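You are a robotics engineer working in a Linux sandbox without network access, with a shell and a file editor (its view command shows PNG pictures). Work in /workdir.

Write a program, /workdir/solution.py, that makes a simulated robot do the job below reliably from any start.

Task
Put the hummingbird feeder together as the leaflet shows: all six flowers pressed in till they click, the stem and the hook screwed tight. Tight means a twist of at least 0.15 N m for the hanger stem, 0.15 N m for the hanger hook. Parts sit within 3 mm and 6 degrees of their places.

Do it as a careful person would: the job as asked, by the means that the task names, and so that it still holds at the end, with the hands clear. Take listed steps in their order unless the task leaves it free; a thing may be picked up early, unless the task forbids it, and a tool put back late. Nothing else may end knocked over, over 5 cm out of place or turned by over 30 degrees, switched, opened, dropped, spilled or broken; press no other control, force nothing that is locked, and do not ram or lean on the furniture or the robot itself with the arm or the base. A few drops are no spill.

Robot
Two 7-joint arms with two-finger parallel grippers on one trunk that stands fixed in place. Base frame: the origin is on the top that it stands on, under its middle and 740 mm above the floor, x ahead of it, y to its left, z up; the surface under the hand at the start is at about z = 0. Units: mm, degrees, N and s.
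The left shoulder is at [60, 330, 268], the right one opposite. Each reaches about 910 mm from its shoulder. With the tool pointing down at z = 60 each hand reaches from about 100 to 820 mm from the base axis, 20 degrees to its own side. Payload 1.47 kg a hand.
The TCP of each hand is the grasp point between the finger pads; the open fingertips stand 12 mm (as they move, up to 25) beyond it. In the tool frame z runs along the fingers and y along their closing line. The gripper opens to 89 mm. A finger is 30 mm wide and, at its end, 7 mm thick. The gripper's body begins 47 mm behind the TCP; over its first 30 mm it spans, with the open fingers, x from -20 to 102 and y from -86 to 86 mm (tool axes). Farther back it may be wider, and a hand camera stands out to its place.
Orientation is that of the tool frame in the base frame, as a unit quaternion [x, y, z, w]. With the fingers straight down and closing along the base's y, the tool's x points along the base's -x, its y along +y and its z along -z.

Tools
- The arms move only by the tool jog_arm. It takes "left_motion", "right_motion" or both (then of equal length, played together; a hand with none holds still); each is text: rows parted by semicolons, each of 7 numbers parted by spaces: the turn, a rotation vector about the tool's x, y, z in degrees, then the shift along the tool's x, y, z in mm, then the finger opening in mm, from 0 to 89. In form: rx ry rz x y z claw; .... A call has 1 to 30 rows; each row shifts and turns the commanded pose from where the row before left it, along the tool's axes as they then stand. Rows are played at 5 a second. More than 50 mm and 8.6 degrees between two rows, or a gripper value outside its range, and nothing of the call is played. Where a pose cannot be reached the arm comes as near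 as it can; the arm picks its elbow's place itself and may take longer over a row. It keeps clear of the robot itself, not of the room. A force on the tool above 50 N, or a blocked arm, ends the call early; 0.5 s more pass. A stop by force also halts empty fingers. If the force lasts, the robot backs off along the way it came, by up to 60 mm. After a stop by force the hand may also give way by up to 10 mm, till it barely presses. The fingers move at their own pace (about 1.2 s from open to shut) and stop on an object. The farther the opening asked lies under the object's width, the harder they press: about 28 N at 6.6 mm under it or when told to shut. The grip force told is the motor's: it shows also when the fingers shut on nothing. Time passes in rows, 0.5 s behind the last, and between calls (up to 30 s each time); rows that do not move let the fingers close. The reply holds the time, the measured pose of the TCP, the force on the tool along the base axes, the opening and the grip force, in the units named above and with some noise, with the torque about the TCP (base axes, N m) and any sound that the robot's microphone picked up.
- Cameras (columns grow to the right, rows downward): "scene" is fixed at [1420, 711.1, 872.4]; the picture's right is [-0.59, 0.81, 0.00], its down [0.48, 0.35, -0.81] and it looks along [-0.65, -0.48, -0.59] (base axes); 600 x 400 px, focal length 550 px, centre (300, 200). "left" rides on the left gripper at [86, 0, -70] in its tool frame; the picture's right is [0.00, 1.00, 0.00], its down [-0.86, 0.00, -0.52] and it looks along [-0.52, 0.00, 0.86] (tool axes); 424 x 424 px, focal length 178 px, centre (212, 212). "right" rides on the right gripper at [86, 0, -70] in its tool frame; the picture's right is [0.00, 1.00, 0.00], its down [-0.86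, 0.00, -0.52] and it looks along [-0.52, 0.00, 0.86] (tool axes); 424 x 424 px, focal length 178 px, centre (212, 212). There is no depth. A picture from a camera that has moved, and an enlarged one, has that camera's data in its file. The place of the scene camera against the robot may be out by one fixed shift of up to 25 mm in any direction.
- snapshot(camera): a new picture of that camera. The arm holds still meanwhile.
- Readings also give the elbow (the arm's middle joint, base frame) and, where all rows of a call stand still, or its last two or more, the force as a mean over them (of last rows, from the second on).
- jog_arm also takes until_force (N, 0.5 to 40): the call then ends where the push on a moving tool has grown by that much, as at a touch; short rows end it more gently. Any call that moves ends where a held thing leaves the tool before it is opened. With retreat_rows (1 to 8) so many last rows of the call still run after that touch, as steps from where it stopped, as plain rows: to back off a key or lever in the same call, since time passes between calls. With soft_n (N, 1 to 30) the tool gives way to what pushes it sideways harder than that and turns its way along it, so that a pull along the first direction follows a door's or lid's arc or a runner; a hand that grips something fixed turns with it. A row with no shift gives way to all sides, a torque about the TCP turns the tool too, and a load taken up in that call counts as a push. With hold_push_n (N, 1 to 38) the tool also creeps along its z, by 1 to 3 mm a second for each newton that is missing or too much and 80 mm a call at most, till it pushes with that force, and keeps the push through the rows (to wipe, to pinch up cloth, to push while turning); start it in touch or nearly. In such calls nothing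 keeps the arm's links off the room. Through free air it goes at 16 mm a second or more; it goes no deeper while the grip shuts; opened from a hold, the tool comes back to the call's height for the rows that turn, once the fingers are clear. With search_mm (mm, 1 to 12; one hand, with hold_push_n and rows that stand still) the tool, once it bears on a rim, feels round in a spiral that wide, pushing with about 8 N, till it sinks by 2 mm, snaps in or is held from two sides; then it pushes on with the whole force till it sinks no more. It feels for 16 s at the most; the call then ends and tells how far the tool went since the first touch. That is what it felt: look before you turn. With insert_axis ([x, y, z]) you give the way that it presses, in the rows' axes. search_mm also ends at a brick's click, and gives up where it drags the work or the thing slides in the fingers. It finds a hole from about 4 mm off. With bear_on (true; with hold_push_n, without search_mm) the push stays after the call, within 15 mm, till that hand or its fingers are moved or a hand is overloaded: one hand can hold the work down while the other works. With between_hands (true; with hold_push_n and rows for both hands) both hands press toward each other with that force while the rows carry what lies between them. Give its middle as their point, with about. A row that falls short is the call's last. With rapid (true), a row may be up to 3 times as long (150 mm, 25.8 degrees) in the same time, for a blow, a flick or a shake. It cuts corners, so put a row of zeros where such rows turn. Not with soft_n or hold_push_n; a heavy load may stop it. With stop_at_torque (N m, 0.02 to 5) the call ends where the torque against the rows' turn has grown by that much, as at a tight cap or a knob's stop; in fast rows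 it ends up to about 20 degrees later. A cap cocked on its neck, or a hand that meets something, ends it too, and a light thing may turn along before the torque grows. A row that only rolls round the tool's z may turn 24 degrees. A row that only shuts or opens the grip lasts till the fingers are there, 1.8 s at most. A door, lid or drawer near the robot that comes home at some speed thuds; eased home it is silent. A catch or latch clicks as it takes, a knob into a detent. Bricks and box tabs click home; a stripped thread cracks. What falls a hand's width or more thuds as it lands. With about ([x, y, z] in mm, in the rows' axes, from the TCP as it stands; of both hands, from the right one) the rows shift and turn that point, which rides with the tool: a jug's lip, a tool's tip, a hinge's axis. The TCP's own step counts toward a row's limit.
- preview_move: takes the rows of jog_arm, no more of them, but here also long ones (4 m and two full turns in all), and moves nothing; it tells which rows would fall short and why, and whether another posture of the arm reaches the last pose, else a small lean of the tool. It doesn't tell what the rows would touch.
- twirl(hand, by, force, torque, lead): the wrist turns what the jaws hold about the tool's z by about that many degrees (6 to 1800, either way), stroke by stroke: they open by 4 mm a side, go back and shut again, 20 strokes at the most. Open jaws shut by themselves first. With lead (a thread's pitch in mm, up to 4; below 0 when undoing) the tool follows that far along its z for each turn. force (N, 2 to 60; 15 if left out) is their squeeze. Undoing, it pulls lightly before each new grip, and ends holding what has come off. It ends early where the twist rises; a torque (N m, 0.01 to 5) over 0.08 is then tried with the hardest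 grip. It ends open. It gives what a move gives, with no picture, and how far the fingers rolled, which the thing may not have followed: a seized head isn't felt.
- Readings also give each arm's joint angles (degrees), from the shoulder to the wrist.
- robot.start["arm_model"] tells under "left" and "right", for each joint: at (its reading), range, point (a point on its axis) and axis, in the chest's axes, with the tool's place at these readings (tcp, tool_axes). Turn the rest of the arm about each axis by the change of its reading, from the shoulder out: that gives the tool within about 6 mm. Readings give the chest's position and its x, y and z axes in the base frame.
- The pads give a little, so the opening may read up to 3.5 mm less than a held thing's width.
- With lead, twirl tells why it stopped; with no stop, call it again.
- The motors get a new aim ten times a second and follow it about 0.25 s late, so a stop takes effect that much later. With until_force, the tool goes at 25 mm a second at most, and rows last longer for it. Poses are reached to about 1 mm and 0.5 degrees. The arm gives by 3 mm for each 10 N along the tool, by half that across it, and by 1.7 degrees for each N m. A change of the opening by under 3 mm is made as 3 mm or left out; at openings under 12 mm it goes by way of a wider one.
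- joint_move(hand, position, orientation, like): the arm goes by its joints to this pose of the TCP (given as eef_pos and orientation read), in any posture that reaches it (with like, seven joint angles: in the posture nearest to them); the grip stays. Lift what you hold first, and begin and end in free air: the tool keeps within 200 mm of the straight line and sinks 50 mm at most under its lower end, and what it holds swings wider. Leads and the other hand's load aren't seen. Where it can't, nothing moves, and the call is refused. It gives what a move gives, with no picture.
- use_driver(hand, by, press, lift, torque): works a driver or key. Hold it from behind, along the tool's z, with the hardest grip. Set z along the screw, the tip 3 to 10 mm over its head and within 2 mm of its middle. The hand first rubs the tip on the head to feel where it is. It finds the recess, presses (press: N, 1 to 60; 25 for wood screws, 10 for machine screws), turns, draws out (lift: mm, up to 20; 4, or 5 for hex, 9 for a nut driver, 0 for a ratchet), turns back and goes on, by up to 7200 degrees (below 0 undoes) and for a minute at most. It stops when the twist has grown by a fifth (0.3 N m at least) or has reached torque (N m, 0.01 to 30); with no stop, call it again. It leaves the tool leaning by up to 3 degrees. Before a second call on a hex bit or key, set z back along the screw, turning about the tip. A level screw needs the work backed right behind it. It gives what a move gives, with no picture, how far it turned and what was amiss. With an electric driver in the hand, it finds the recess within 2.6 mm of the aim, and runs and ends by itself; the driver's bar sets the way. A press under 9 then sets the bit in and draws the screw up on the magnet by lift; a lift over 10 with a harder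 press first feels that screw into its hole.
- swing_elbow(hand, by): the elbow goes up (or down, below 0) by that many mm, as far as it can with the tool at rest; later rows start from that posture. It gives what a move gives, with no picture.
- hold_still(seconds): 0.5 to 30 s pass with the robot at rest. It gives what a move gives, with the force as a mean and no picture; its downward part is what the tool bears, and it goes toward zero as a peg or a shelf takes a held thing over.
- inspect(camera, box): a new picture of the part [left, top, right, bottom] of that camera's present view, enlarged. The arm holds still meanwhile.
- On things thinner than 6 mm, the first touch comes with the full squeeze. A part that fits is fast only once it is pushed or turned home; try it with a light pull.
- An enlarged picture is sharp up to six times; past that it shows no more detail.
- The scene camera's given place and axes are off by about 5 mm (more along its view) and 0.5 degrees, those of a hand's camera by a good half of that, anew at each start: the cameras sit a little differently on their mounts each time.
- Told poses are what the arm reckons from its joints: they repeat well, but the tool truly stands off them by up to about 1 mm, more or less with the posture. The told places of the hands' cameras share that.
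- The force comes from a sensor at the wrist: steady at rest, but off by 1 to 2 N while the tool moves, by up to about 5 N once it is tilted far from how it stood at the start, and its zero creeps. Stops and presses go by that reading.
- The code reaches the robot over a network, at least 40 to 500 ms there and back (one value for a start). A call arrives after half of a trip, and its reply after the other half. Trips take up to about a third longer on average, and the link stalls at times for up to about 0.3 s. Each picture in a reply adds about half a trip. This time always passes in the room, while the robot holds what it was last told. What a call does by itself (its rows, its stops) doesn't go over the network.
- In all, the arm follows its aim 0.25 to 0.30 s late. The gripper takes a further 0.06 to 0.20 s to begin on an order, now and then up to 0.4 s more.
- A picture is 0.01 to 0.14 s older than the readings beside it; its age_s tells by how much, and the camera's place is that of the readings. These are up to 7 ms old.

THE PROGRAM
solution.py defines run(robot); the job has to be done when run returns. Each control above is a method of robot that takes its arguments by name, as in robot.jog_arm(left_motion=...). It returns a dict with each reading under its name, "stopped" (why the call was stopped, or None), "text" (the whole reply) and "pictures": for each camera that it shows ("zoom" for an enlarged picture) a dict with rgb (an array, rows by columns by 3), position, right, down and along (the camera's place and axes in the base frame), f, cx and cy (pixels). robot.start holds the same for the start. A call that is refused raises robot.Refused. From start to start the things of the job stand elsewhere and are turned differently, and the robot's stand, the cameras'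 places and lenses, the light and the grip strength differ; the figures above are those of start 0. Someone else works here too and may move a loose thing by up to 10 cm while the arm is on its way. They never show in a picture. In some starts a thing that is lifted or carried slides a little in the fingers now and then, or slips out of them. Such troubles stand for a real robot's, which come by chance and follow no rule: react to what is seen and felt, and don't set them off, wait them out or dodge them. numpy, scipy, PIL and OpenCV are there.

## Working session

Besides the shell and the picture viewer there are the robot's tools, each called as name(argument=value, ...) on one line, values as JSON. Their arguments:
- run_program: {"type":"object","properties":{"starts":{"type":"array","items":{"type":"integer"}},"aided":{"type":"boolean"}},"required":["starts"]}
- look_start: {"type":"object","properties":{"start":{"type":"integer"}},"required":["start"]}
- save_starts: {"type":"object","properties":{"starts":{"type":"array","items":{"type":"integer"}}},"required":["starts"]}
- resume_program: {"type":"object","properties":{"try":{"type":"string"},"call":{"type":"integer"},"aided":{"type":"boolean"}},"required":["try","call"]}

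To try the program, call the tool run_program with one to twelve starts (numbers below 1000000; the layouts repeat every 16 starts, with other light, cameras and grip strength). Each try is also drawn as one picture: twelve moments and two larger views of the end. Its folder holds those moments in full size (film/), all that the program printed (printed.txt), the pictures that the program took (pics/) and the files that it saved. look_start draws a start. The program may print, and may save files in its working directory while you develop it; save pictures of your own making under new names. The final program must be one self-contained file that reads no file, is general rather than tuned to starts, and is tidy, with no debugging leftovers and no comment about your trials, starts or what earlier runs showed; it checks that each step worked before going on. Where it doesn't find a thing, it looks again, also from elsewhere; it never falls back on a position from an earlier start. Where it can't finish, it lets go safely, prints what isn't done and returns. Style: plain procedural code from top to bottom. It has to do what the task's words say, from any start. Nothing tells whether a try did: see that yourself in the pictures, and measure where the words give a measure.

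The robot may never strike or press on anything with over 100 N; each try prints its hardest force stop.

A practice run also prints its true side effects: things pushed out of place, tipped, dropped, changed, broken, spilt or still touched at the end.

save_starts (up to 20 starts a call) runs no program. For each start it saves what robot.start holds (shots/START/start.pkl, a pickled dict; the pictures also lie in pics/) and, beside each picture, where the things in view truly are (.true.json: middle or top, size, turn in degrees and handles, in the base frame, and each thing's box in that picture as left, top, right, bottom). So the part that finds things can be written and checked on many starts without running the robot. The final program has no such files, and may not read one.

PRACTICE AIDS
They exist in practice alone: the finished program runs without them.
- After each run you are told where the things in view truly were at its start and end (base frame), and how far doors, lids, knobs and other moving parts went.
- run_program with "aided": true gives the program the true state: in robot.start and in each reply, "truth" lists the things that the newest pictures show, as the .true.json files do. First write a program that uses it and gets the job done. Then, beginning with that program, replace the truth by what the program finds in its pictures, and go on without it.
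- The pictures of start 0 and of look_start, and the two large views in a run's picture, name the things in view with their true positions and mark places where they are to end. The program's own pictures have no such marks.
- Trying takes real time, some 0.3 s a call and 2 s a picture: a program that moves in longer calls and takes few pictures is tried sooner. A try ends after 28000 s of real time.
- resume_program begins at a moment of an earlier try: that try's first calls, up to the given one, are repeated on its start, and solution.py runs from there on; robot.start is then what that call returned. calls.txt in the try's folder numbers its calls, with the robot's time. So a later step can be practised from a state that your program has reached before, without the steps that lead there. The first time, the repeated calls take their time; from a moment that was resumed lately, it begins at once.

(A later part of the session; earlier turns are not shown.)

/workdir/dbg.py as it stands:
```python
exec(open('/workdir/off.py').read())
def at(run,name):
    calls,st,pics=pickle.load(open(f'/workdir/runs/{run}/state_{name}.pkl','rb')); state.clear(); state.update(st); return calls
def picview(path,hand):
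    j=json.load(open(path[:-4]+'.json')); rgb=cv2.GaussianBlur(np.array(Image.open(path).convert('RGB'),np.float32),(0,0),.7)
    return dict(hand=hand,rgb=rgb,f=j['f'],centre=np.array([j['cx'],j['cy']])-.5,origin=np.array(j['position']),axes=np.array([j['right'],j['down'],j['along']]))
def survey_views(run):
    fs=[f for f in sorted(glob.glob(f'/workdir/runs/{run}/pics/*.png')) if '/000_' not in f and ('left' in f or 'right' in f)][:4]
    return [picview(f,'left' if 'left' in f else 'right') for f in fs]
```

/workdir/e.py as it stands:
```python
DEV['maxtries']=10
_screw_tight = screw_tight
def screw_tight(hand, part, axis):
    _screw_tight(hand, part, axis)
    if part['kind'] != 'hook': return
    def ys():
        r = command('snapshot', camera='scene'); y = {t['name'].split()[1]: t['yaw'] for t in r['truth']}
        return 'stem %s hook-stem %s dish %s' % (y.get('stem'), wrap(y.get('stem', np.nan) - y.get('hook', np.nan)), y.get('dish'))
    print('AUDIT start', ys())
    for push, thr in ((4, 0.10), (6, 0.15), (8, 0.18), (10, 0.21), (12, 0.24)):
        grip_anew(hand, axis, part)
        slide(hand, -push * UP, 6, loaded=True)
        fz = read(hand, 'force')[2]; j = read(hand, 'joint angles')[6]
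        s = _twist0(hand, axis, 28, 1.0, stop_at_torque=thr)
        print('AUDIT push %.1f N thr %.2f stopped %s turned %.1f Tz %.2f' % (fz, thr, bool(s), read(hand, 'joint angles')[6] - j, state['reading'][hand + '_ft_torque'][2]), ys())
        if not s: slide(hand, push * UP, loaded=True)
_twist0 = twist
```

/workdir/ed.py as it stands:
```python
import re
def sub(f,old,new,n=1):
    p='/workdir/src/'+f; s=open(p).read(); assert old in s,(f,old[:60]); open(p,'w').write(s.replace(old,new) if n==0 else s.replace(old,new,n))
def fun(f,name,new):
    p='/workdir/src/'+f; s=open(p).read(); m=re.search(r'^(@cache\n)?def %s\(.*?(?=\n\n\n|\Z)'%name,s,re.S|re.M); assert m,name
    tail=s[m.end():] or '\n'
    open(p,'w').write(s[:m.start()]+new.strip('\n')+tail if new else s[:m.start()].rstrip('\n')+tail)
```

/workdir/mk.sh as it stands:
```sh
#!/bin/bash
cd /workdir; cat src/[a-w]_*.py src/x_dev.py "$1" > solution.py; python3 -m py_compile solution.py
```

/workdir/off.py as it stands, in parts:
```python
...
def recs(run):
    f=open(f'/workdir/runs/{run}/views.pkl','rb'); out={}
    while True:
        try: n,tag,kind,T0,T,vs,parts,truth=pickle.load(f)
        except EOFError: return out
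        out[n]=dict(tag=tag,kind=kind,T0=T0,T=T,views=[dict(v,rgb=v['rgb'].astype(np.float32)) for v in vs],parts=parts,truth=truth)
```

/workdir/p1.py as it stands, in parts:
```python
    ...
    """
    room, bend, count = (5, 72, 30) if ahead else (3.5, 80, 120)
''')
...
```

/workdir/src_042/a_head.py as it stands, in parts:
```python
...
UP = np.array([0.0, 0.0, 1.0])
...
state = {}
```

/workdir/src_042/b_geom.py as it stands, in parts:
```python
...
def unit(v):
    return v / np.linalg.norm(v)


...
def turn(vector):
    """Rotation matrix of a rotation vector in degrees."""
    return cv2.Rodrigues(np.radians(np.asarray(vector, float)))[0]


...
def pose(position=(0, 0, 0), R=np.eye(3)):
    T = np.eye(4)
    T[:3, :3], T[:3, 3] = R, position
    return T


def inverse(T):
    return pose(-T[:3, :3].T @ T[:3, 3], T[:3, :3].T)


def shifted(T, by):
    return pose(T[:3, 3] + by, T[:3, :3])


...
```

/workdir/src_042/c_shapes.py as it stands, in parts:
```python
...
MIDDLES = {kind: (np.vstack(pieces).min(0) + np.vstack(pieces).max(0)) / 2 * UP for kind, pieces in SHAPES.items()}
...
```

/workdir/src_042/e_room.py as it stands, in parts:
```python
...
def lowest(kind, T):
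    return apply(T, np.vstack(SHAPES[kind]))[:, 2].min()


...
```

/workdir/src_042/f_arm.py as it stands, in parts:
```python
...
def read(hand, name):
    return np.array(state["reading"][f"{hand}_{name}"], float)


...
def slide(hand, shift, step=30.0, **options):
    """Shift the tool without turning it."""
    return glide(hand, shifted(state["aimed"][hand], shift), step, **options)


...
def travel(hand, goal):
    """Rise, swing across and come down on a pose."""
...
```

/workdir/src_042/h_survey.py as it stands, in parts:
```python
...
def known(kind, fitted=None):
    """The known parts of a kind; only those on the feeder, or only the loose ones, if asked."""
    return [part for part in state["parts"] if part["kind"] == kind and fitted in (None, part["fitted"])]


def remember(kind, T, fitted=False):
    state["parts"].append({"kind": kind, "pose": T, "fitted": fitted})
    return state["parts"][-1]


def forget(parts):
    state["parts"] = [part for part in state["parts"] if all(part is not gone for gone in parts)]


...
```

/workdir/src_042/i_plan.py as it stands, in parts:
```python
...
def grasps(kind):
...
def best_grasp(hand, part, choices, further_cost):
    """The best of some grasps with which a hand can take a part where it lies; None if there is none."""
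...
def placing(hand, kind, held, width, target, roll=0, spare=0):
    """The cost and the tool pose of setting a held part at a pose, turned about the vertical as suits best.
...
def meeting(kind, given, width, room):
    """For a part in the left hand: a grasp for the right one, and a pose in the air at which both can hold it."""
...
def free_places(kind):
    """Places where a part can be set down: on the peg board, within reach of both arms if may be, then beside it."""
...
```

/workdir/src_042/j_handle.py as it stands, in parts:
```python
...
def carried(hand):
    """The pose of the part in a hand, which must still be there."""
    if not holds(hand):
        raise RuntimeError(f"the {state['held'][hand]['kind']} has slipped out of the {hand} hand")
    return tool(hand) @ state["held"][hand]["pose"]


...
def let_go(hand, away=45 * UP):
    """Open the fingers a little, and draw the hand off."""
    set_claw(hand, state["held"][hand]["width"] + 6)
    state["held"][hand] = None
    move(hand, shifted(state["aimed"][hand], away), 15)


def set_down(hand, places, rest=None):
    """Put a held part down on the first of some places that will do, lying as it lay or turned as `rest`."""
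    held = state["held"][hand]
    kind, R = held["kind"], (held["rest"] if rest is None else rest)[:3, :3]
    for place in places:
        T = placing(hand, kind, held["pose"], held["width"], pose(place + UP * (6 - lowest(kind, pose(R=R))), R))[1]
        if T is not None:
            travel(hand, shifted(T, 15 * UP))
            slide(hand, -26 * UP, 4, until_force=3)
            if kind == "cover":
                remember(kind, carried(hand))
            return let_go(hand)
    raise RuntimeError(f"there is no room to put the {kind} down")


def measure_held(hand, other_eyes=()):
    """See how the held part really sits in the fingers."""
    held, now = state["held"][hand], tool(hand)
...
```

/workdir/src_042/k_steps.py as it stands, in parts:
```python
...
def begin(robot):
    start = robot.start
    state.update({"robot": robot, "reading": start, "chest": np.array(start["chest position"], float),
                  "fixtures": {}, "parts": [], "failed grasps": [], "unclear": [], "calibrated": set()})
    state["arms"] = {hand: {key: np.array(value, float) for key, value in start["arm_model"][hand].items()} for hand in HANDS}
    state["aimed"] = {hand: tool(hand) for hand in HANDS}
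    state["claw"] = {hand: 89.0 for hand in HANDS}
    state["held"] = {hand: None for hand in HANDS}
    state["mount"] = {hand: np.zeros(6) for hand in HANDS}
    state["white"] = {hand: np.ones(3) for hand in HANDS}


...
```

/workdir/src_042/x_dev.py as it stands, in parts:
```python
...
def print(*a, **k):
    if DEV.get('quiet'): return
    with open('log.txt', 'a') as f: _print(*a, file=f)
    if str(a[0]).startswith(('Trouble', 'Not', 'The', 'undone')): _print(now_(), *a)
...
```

```bash
cd /workdir && sed -i -E "s/^(sub|fun)\('([a-z]_[a-z]+)'/\1('\2.py'/" p1.py && python3 p1.py; diff -r src src_042 | grep -c '^<'; python3 t10.py 2>&1 | sed -E 's/^(L[0-9]+).*( [lr]s.*)/\1\2/' | cut -c1-200; cat > t23.py <<'EOF'
exec(open('/workdir/dbg.py').read())
for name in ('free1','free2'):
    at('042_start161',name)
    held=state['held']['left']
    print(name, meeting('hook',inverse(held['pose']),held['width']) is not None)
EOF
python3 t23.py; cat t19.py
```

```text
21
L1 rs(0,0,16)/0 lm(12,0,11)/9 lhROUGH/0v24 !e open first 14s
L3 rs(0,0,16)/0 lm(12,0,11)/12 lhROUGH/0v24 !e open first 5s
L6 rs(0,0,16)/0 lm(0,0,11)/1 lh(-108,-8,3)/7> 8s
L9 rs(0,0,16)/0 lm(12,0,11)/10 lhROUGH/0v24 !e open first 7s
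L2 rs(0,0,16)/0 lm(0,0,11)/1 lhROUGH/0v24 !e open first 6s
L4 rs(0,0,16)/0 lm(12,0,6)/12 lh(-84,-8,3)/20> 10s
L5 rs(0,0,16)/0 lm(0,0,11)/1 lhROUGH/0v24 !e open first 6s
L7 rs(0,0,16)/0 lm(12,0,11)/11 lh(-84,-8,6)/1> 6s
L8 rs(0,0,16)/0 lm(24,0,11)/8 lh(-96,-8,3)/7> 7s
L10 rs(0,0,16)/0 lm(0,0,11)/1 lh(-96,-8,6)/6> 8s
L11 rs(0,0,16)/0 lm(0,0,11)/1 lhROUGH/0v24 !e open first 5s
L12 rs(0,0,16)/0 lm(-12,0,11)/13 lh(-96,-8,3)/6> 7s
L13 rs(0,0,16)/0 lm(12,0,11)/12 lh(-96,-8,3)/8> 8s
L14 rs(0,0,16)/0 lm(12,0,11)/12 lh(-84,-8,3)/25> 10s
L15 rs(0,0,16)/0 lm(24,0,11)/7 lhROUGH/0v24 !e open first 5s
L0 rs(0,0,16)/0 lm(0,0,11)/1 lh(-84,-8,3)/4> 5s
free1 True
free2 True
exec(open('/workdir/off.py').read())
import types
fits=pickle.load(open('v/fits.pkl','rb'))
rng=np.random.default_rng(int(sys.argv[3]) if len(sys.argv)>3 else 0)
kind,lean=sys.argv[1],float(sys.argv[2])
for r in RUNS:
    n=int(r.split('start')[1]); st=pickle.load(open('shots/%d/start.pkl'%(n%16),'rb'))
    begin(types.SimpleNamespace(start=st)); L,T=load(r)
    for nm,key,off in(('board','peg',0),('leaflet','leaflet',92)):
        b=[t for t in T if key in t['name']][0]; state['fixtures'][nm]=pose([*b['centre'][:2],0],turn(UP*(b['yaw']-90)))@pose([off,0,0])
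    d=np.array([t for t in T if 'dish' in t['name']][0]['centre'])*[1,1,0]
    remember('dish',pose(d),True); remember('cover',pose(d+27*UP),True)
    for (rr,k),F in fits.items():
        if rr==r and (kind=='flower' or 'flower' not in k): remember(k.split()[0],F)
    if kind in('moat','hook'):
        forget(known('stem')); remember('stem',pose(d+54*UP),True)
    out='L%d'%(n%16); t0=time.time()
    def pick(h,p,g):
        global out
        out+=' %s%s%s/%.0f'%(h[0],p['kind'][0],g[3] if g[3] else 'ROUGH',angle((p['pose']@g[0])[:3,2],-UP)); forget([p]); state['held'][h]=dict(kind=p['kind'],pose=inverse(g[0]),width=g[1],rest=p['pose'])
    def hand_over(*a):
        global out; out+='>'
    def shove_feeder(pl):
        global out; out+=' SHOVE'
    def set_down(h,pl,*a):
        global out
        held=state['held'][h]; kind=held['kind']
        for k,(R,place) in enumerate(product([(a[0] if a else held['rest'])[:3,:3]],pl)):
            T=placing(h,kind,held['pose'],held['width'],pose(place+UP*(6-lowest(kind,pose(R=R))),R))[1]
            if T is not None: break
        out+='v%d/%d lean %.0f hd %s'%(k,len(pl),angle(R[:,2],UP),None if T is None else round(heading_of(T))); state['held'][h]=None
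    holes=list(d+circle(54.1,6)+33*UP); holes.sort(key=lambda h:-span(h,shoulder('left')))
    old=known(kind,False)[0]; forget([old])
    for trial in range(2):
        while True:
            R=turn(UP*rng.uniform(0,360))@turn([0,lean,0])@turn(UP*rng.uniform(0,360))
            p=old['pose'][:3,3]*[1,1,0]+np.append(rng.normal(0,50,2),0)
            P=pose(p,R)@pose(-MIDDLES[kind]); x,y,_=np.abs(apply(inverse(state['fixtures']['board']),p))
            P=shifted(P,UP*((10 if x<165 and y<140 else 0)-lowest(kind,P)))
            if distances(apply(P,np.vstack(SHAPES[kind])),obstacles()).min()>-0.1: break
        part=remember(kind,P); out+=' | %s'%apply(inverse(state['fixtures']['board']),p)[:2].round().astype(int).tolist()
        try: fetch([part],[pose(x) for x in holes[:2]] if kind=='flower' else [pose(d+{'stem':60,'moat':129.4,'hook':164.5}[kind]*UP)])
        except RuntimeError as e: out+=' !'+str(e)[-12:]
        forget([part])
    print(out.replace(', ',','),'%.0fs'%(time.time()-t0),flush=True)
```

```bash
cd /workdir && cat > t24.py <<'EOF'
exec(open('/workdir/dbg.py').read())
# hook lying in the open at the free place, every heading, both sides up: is there a grasp that can be handed over?
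run=sys.argv[1]; at(run,'screw_hook_on')
hook=known('hook',False)[0]; forget([hook]); place=free_places('hook')[0]
r=recs('042_start161')[78]['T']; out=''
for flip in (0,1):
  for yaw in range(0,360,30):
    R=r[:3,:3]
    if flip:
        a=unit(R[:,2]*[1,1,0]); R=R@turn(UP*180)
    R=turn(UP*yaw)@R; P=pose(place,R)@pose(-MIDDLES['hook']); P=shifted(P,UP*(10-lowest('hook',P)))
    part=remember('hook',P)
    g=best_grasp("left", part, grasps('hook'), lambda grasp: 0 if meeting('hook', *grasp[:2], True) else np.inf)
    out+=' %s'%(g[3][1] if g else 'X'); forget([part])
  out+=' |'
print(run,place.round(),out)
EOF
nproc; for n in 160 161 162 163 165 168 170 175; do OMP_NUM_THREADS=1 python3 t24.py 042_start$n & done; wait
```

```text
2
042_start160 [423. 290.  10.]  -96 -96 -96 -96 -96 -96 -96 -96 -96 -96 -96 -96 | -96 -96 -96 -96 -96 -96 -96 -96 -96 -96 -96 -96 |
042_start175 [431. 108.  10.]  -96 -96 -96 -96 -96 -96 -96 -96 -96 -96 -96 -96 | -96 -96 -96 -96 -96 -96 -96 -96 -96 -96 -96 -96 |
042_start165 [393. 199.  10.]  -96 -96 -96 -96 -96 -96 -96 -96 -96 -96 -96 -96 | -96 -96 -96 -96 -96 -96 -96 -96 -96 -96 -96 -96 |
042_start163 [437. 156.  10.]  -96 -96 -96 -96 -96 -96 -96 -96 -96 -96 -96 -96 | -96 -96 -96 -96 -96 -96 -96 -96 -96 -96 -96 -96 |
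042_start161 [496. 199.  10.]  X -96 -96 -96 -96 -96 -96 -96 -96 -96 -96 -96 | X -96 -96 -96 -96 -96 -96 -96 -96 -96 -96 -96 |
042_start162 [423. 290.  10.]  -96 -96 -96 -96 -96 -96 -96 -96 -96 -96 -96 -96 | -96 -96 -96 -96 -96 -96 -96 -96 -96 -96 -96 -96 |
042_start170 [457. 198.  10.]  X -96 -96 -96 -96 -96 -96 -96 -96 -96 -96 -96 | X -96 -96 -96 -96 -96 -96 -96 -96 -96 -96 -96 |
042_start168 [405. 120.  10.]  -96 -96 -96 -96 -96 -96 -96 -96 -96 -96 -96 -96 | -96 -96 -96 -96 -96 -96 -96 -96 -96 -96 -96 -96 |
```

```bash
cd /workdir && sed -i 's/(5, 72, 30) if ahead/(5, 75, 40) if ahead/' src/i_plan.py && sed -i 's/for flip in (0,1)/for flip in (0,)/; s/range(0,360,30)/range(-60,61,10)/' t24.py && export OMP_NUM_THREADS=1 && (for r in 042_start160 042_start161 042_start162 042_start163 041_start148 042_start165 040_start134 040_start135; do python3 t24.py $r; done & for r in 042_start168 041_start153 042_start170 040_start139 041_start140 035_start125 041_start142 042_start175; do python3 t24.py $r; done; wait)
```

```text
042_start160 [423. 290.  10.]  -96 -96 -96 -96 -96 -96 -96 -96 -96 -96 -96 -96 -96 |
042_start168 [405. 120.  10.]  96 96 96 96 96 96 96 96 96 -96 -96 -96 -96 |
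042_start161 [496. 199.  10.]  -96 -96 -96 -96 -96 108 108 -96 -96 -96 -96 -96 -96 |
041_start153 [475.  94.  10.]  -96 -96 -96 -96 -96 -108 -96 -96 -96 -96 -96 -96 -96 |
042_start162 [423. 290.  10.]  -96 -96 -96 96 96 96 96 96 96 96 96 96 -96 |
042_start170 [457. 198.  10.]  -96 -96 -96 -96 -96 -96 X -96 -96 -96 -96 -96 -96 |
042_start163 [437. 156.  10.]  -96 -96 -96 -96 -108 -96 -96 -96 -96 -96 -96 -96 -96 |
040_start139 [409. 294.  10.]  -96 -96 -96 96 96 96 96 96 96 96 96 96 -96 |
041_start148 [448. 154.  10.]  -96 -96 -96 -96 -108 -96 -96 -96 -96 -96 -96 -96 -96 |
041_start140 [427. 151.  10.]  -96 -96 -96 -96 -108 -96 -96 -96 -96 -96 -96 -96 -96 |
042_start165 [393. 199.  10.]  -96 -96 -96 -96 -96 -96 -96 -96 -96 -96 -96 -96 -96 |
035_start125 [433. 136.  10.]  -96 -96 -96 -96 -96 -96 -96 -96 -96 -96 -96 -96 -96 |
Still running in the background as job /tmp/bash_jobs.1000/7958fb304147 (pid 11487).
```

```bash
cd /workdir && cat > p2.py <<'EOF'
from ed import *
fun('j_handle.py','set_down','''def set_down(hand, places, rest=None):
    """Put a held part down on the first of some places that will do, lying as it lay or turned as `rest`.

    The hand's heading differs from one time to the next, so that a part does not lie awkwardly twice.
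    """
    held, roll = state["held"][hand], next(state["rolls"])
    kind, R = held["kind"], (held["rest"] if rest is None else rest)[:3, :3]
    for place in places:
        T = placing(hand, kind, held["pose"], held["width"], pose(place + UP * (6 - lowest(kind, pose(R=R))), R), roll)[1]
        if T is not None:
            travel(hand, shifted(T, 15 * UP), until_force=12)
            slide(hand, -26 * UP, 4, until_force=3)
            if kind == "cover":
                remember(kind, carried(hand))
            return let_go(hand)
    raise RuntimeError(f"there is no room to put the {kind} down")
''')
sub('j_handle.py','''held, roll = state["held"][hand], next(state["rolls"])
''','''state["rolls"] = np.roll(state["rolls"], 1)
    held, roll = state["held"][hand], state["rolls"][0]
''')
sub('k_steps.py','''"unclear": [], "calibrated": set()})''','''"unclear": [], "calibrated": set(), "rolls": [45, -45, 0]})''')
EOF
python3 p2.py; sed -n '/^def set_down/,/^def measure/p' src/j_handle.py; cat src/h_survey.py; cat /tmp/bash_jobs.1000/7958fb304147/stdout | tail -5
```

```text
def set_down(hand, places, rest=None):
    """Put a held part down on the first of some places that will do, lying as it lay or turned as `rest`.

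    The hand's heading differs from one time to the next, so that a part does not lie awkwardly twice.
    """
    state["rolls"] = np.roll(state["rolls"], 1)
    held, roll = state["held"][hand], state["rolls"][0]
    kind, R = held["kind"], (held["rest"] if rest is None else rest)[:3, :3]
    for place in places:
        T = placing(hand, kind, held["pose"], held["width"], pose(place + UP * (6 - lowest(kind, pose(R=R))), R), roll)[1]
        if T is not None:
            travel(hand, shifted(T, 15 * UP), until_force=12)
            slide(hand, -26 * UP, 4, until_force=3)
            if kind == "cover":
                remember(kind, carried(hand))
            return let_go(hand)
    raise RuntimeError(f"there is no room to put the {kind} down")


def measure_held(hand, other_eyes=()):


# ---------------------------------------------------------------- finding the peg board and the leaflet

def table_grid(z):
    x, y = np.meshgrid(np.arange(100, 900, 2.0), np.arange(-760, 760, 2.0), indexing="ij")
    return np.dstack([x, y, 0 * x + z])


def seen_from_above(view, z):
    """A picture laid on the table at a height, and where it shows anything."""
    grid = table_grid(z)
    pixels = project(view, grid)
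    colours = sample(view["rgb"], pixels) + 1
    shown = within(view, pixels) & (pixels[..., 1] < 335) & ((grid - view["origin"]) @ view["axes"][2] > 0)
    return colours, shown & (colours.max(2) > 0.4 * np.median(colours[shown].max(1)))


def whiteness(view, z):
    """A map of the table: 1 where it is white, -1 where it is wood, 0 where it is not seen."""
    colours, shown = seen_from_above(view, z)
    blue = np.log(colours[..., 2] / colours[..., 0])
    return np.clip((blue - np.percentile(blue[shown], 25) - 0.27) / 0.1, -1, 1) * shown


def balance(view):
    """Learn a camera's colour cast from the white things on the table."""
    colours = seen_from_above(view, 10)[0]
    white = np.median(colours[(whiteness(view, 10) > 0.9) & (colours.max(2) < 250)], axis=0)
    state["white"][view["hand"]] *= white / white.mean()


def match_patches(chart, patches):
    """The pose at which rectangles (x from, x to, y from, y to, value) fit a map best, and how well."""
    x, y = np.meshgrid(*2 * [np.arange(-240, 241, 2.0)], indexing="ij")
    pattern = np.zeros(x.shape, np.float32)
    for x0, x1, y0, y1, value in patches:
        pattern[(x > x0) & (x < x1) & (y > y0) & (y < y1)] = value
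    best = (0, pose())
    for yaw in range(-30, 31):
        turned = cv2.warpAffine(pattern, cv2.getRotationMatrix2D((120, 120), yaw, 1), pattern.shape)
        scores = cv2.filter2D(chart, -1, turned, borderType=cv2.BORDER_CONSTANT) / np.abs(pattern).sum()
        place = np.unravel_index(scores.argmax(), scores.shape)
        if scores[place] > best[0]:
            best = (scores[place], pose([100 + 2 * place[0], 2 * place[1] - 760, 0], turn(UP * yaw)))
    return best


def find_fixtures(views):
    """Find the peg board and the foot of the leaflet in wide pictures; the red cover counts as white."""
    board = [(-177, 177, -152, 152, -1), (-165, 165, -140, 140, 1), (-153, 153, -128, 128, 0),
             (15, 135, -110, 110, 0.3), (29, 51, -96, 96, -2), (99, 121, -96, 96, -2)]
    leaflet = [(-16, 16, -237, 237, -1), (-16, 0, -213, 213, 1)]
    for name, z, patches in (("board", 10, board), ("leaflet", 0, leaflet)):
        chart = np.clip(sum(whiteness(view, z) for view in views), -1, 1).astype(np.float32)
        if name == "leaflet":
            chart[table_grid(0)[..., 0] > 520] = 0
        for colours, shown in [seen_from_above(view, z) for view in views if name == "board"]:
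            chart[shown & (tint(colours, "cover") > 1)] = 1
        score, T = match_patches(chart, patches)
        if score > 0.4:
            state["fixtures"][name] = T


def survey():
    """Look over the whole table with both hands: find the peg board, the leaflet, the cover and the dish."""
    for x in (540, 480, 590):
        views = []
        for hand, tilt, places in (("left", 15, (350, 110)), ("right", 5, (-90, -330))):
            park(OTHER[hand])
            set_claw(hand, 89)
            for y in places:
                travel(hand, pose([x, y, 300], aim(0, tilt + (x > 540) * 10)))
                views.append(snapshot(hand))
            balance(views[-1])
        find_fixtures(views)
        if len(state["fixtures"]) == 2 and spot_red_parts(views):
            return
    raise RuntimeError("the peg board, the leaflet, the cover and the dish are not all to be seen")


# ---------------------------------------------------------------- finding the dish and the cover

def known(kind, fitted=None):
    """The known parts of a kind; only those on the feeder, or only the loose ones, if asked."""
    return [part for part in state["parts"] if part["kind"] == kind and fitted in (None, part["fitted"])]


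def remember(kind, T, fitted=False):
    state["parts"].append({"kind": kind, "pose": T, "fitted": fitted})
    return state["parts"][-1]


def forget(parts):
    state["parts"] = [part for part in state["parts"] if all(part is not gone for gone in parts)]


def relocate(part, T):
    """Note a part's new pose; what is fitted to it goes along."""
    change = T @ inverse(part["pose"])
    for other in state["parts"]:
        if other["fitted"] and part["fitted"]:
            other["pose"] = change @ other["pose"]
    part["pose"] = T


def on_table(view, pixel):
    """Whether a pixel shows the table within reach, rather than the leaflet or the room."""
    point = at_height(view, pixel, 20)
    sight = np.linspace(view["origin"], point, 60)
    return 200 < point[0] < 850 and abs(point[1]) < 700 and distances(sight, [leaflet_face()]).min() > 6


def red_places(view, kind):
    """Where a wide picture shows the cover, or the dish's red post, each with its radius."""
    red = (tint(view["rgb"], "cover") > 1).astype(np.uint8)
    circles = []
    for contour in cv2.findContours(red, cv2.RETR_EXTERNAL, cv2.CHAIN_APPROX_NONE)[0]:
        if cv2.contourArea(contour) > 12 and on_table(view, contour[:, 0].mean(0)):
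            middle, radius = cv2.minEnclosingCircle(at_height(view, contour[:, 0], 24)[:, :2].astype(np.float32))
            circles.append((np.array([*middle, 0.0]), radius, cv2.contourArea(contour)))
    covers = [(place, area) for place, radius, area in circles if 60 < radius < 130]
    posts = [(place, area) for place, radius, area in circles
             if 6 < radius < 32 and all(span(place, cover) > 130 for cover, _ in covers)]
    return covers if kind == "cover" else posts


def spot_red_parts(views):
    """Note roughly where the cover and the dish are; tell whether both are known."""
    for kind in ("cover",) if known("cover", True) else ("cover", "dish"):
        places = [found for view in views for found in red_places(view, kind)]
        if kind == "dish":
            places = [found for found in places if span(found[0], known("cover")[0]["pose"][:3, 3]) > 130]
        if not places:
            return kind == "dish" and bool(known("dish"))
        part = (known(kind) or [remember(kind, pose(UP * 10 * (kind == "cover")), kind == "dish")])[0]
        place = max(places, key=lambda found: found[1])[0]
        relocate(part, pose(place + UP * part["pose"][2, 3], part["pose"][:3, :3]))
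    return True


def square_up(view, T):
    """Turn the cover's pose so that its holes lie at the holes and flowers in a picture."""
    seen = [at_height(view, pixel, T[2, 3] + z) for name, z in (("marks", 10), ("heads", 22)) for pixel in view[name]]
    phases = [np.exp(6j * np.radians(bearing(point))) for point in apply(inverse(T), np.reshape(seen, (-1, 3)))
              if abs(np.hypot(*point[:2]) - 54) < 12]
    return T @ pose(R=turn(UP * np.degrees(np.angle(sum(phases))) / 6))


def locate(hand, part):
    """Measure where the dish or the cover stands, following it if it has been moved; return the picture."""
    kind = part["kind"]

    def settled(T):
        for reach in (10, 3):
            T = refine([view], kind, T, STANDING, reach=reach)
            T = square_up(view, T) if kind == "cover" else T
        return T

    for roll in (0, 25, -60, 60):
        look_from(hand, middle_of(part), (-10, 0, 180), roll)
        before = part["pose"]
        places = [place for place, _ in red_places(snapshot(hand), kind)] or [before[:3, 3] * [1, 1, 0]]
        rough = pose(min(places, key=lambda place: span(place, before[:3, 3])) + UP * before[2, 3], before[:3, :3])
        view = portrait(hand, dict(part, pose=rough))
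        T = max(settled(before), settled(rough), key=lambda T: agreement([view], kind, T))
        share = agreement([view], kind, T)
        relocate(part, T if share > 0.7 else rough)
        if share > 0.83 and span(T[:3, 3], before[:3, 3]) < 40:
            return view
    raise RuntimeError(f"the {kind} is not to be seen clearly")


def calibrate(hand, cover):
    """Measure how the cover lies from four sides; if it lies level, also how the hand's camera sits on its mount."""
    views, mount, first = [], state["mount"][hand].copy(), hand not in state["calibrated"]
    for offset, roll, tilts in (((0, 50, 150), 0, (35, 48, 24, 12)), ((0, 0, 150), 110, (0, 12, 24, 36, 48)),
                                ((0, 0, 150), -110, (0, 12, 24, 36, 48)), ((0, -25, 90), -20, (0, 12, 24, 36, 48))):
        look_from(hand, middle_of(cover), offset, roll, tilts)
        views.append(portrait(hand, cover))
    T = refine(views, "cover", cover["pose"], (9, 9, 20, 10, 10, 30), reach=14, calibrate=first)
    level = COVER_FOOT if cover["fitted"] else min((0, 10, COVER_FOOT), key=lambda z: abs(T[2, 3] - 2 - z))
    lies_level = cover["fitted"] or (angle(T[:3, 2], UP) < 1.5 and abs(T[2, 3] - 2 - level) < 6)
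    if lies_level:
        state["mount"][hand] = mount.copy()
        T = refine([mounted(view) for view in views], "cover", shifted(upright(T), UP * (level - T[2, 3])),
                   (9, 9, 0.1, 0.03, 0.03, 30), reach=8, calibrate=first)
    if min(agreement([mounted(view)], "cover", T) for view in views) < 0.65:
        state["mount"][hand] = mount
        raise RuntimeError("the cover cannot be measured where it lies")
    relocate(cover, T)
    if lies_level:
        state["calibrated"].add(hand)


# ---------------------------------------------------------------- finding the small parts

def strangers(view):
    """Pixels of the patches of a picture's colour that no known part explains, the largest first."""
    patches = blobs(cv2.morphologyEx(view["mask"].astype(np.uint8), cv2.MORPH_CLOSE, disc(view, 9)))[1]
    return [pixel for _, pixel, area in sorted(patches, key=lambda patch: -patch[2])
            if area > 110 * view["scale"] ** 2 and on_table(view, pixel)]


def crossings(views, point):
    """Places near a point where the lines of sight to unexplained patches of two pictures meet."""
    places = []
    for pixels in product(*[strangers(view)[:6] for view in views]):
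        place = intersect(views, pixels)
        if span(place, point) < 80 and -5 < place[2] < 200:
            miss = max(np.linalg.norm(project(view, place) - pixel) / view["scale"] for view, pixel in zip(views, pixels))
            places.append((span(place, point) + 4 * miss, tuple(place)))
    return [np.array(place) for _, place in sorted(places)]


def examine(hand, colour, point):
    """Look closely from two sides at a patch of colour, and remember the part that it proves to be."""
    kinds = ["moat"] if colour == "moat" else [kind for kind in GOLDEN if kind == "flower" or not known(kind, True)]
    best = (0.78, None, None)
    for rolls in ((50, -50), (-85, 15)):
        views = []
        for T in [viewpoint(hand, point, (0, 0, 150), roll) for roll in rolls]:
            if T is not None and all(strangers(view) for view in views):
                travel(hand, T)
                views.append(prepared(close_up(hand, point, 150), colour, point))
        if len(views) < 2 or not strangers(views[1]):
            break
        for middle, kind in product(crossings(views, point)[:2] + [point], kinds):
            if best[0] < 0.93:
                T, share = identify(views, kind, middle)
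                best = max(best, (share / USUAL_AGREEMENT[kind], kind, T), key=lambda fit: fit[0])
        if best[0] > 0.9 or not best[1]:
            break
        point = apply(best[2], MIDDLES[best[1]])
    _, kind, T = best
    if kind:
        forget([] if kind == "flower" else known(kind, False))
        remember(kind, T)
    else:
        state["unclear"].append(point)


def take_stock(hand, view, centre):
    """Forget the loose parts that a picture shows to be gone, and examine what is new in it."""
    for part in [part for kind in USUAL_AGREEMENT for part in known(kind, False)]:
        seen = prepared(view, part["kind"], centre, part)
        shape = (silhouette(seen, SHAPES[part["kind"]], part["pose"])[0] > 0) & (seen["hidden"] == 0)
        if shape.sum() > 200 * seen["scale"] ** 2 and seen["mask"][shape].mean() < 0.15:
            forget([part])
    for colour in ("flower", "moat"):
        visited = []
        while len(visited) < 14:
            places = [at_height(view, pixel, 22) for pixel in strangers(prepared(view, colour, centre, margin=7))]
            places = [place for place in places if all(span(place, other) > 6 for other in visited)]
            if not places:
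                break
            visited.append(places[0])
            examine(hand, colour, places[0])


def find(kind):
    """The loose parts of a kind: looked for round the peg board first, then all over the table."""
    board, feeder = state["fixtures"]["board"][:3, 3], known("dish")[0]["pose"][:3, 3]
    for hand, centre in (("left", board), ("right", feeder), ("left", board + [-90, 130, 0]), ("left", board + [80, 100, 0]),
                         ("left", feeder), ("right", np.array([540.0, -420.0, 0.0])), ("right", (board + feeder) / 2)):
        set_claw(hand, 89)
        look_from(hand, centre + 20 * UP, (-70, 0, 290))
        take_stock(hand, close_up(hand, centre, 540), centre)
        if known(kind, False):
            return known(kind, False)
    shove_feeder(state["unclear"])
    raise RuntimeError(f"no loose {kind} is to be seen")


def open_holes(hand):
    """Look at the cover on the dish, note the flowers that stand in it, and return the holes seen open."""
    cover = known("cover")[0]
    forget(known("flower", True))
    view = locate(hand, cover)
    holes, seen = apply(cover["pose"], circle(54.1, 6) + 12.5 * UP), sighted_marks(view, "cover", cover["pose"], 3)
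    for hole in [hole for k, hole in enumerate(holes) if k not in seen]:
        forget([part for part in known("flower", False) if span(middle_of(part), hole) < 30])
        flowers = prepared(view, "flower", hole)
        fits = [refine([flowers], "flower", pose(hole - 7 * UP, turn(UP * roll)), (3, 3, 0.02, 0.02, 0.02, 30), reach=5)
                for roll in (0, 24, 48)]
        T = max(fits, key=lambda T: agreement([flowers], "flower", T))
        if agreement([flowers], "flower", T) > 0.72 and span(T[:3, 3], hole) < 3.5:
            remember("flower", T, True)
    take_stock(hand, view, middle_of(cover))
    return [holes[k] for k in seen]
040_start139 [409. 294.  10.]  -96 -96 -96 96 96 96 96 96 96 96 96 96 -96 |
041_start148 [448. 154.  10.]  -96 -96 -96 -96 -108 -96 -96 -96 -96 -96 -96 -96 -96 |
041_start140 [427. 151.  10.]  -96 -96 -96 -96 -108 -96 -96 -96 -96 -96 -96 -96 -96 |
042_start165 [393. 199.  10.]  -96 -96 -96 -96 -96 -96 -96 -96 -96 -96 -96 -96 -96 |
035_start125 [433. 136.  10.]  -96 -96 -96 -96 -96 -96 -96 -96 -96 -96 -96 -96 -96 |
```

```bash
cd /workdir && kill -- -$(cat /tmp/bash_jobs.1000/7958fb304147/pid) 2>/dev/null; echo "DEV['maxtries']=10" > e.py; ./mk.sh e.py && cp -r src src_043
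```

```text
(no output)
```

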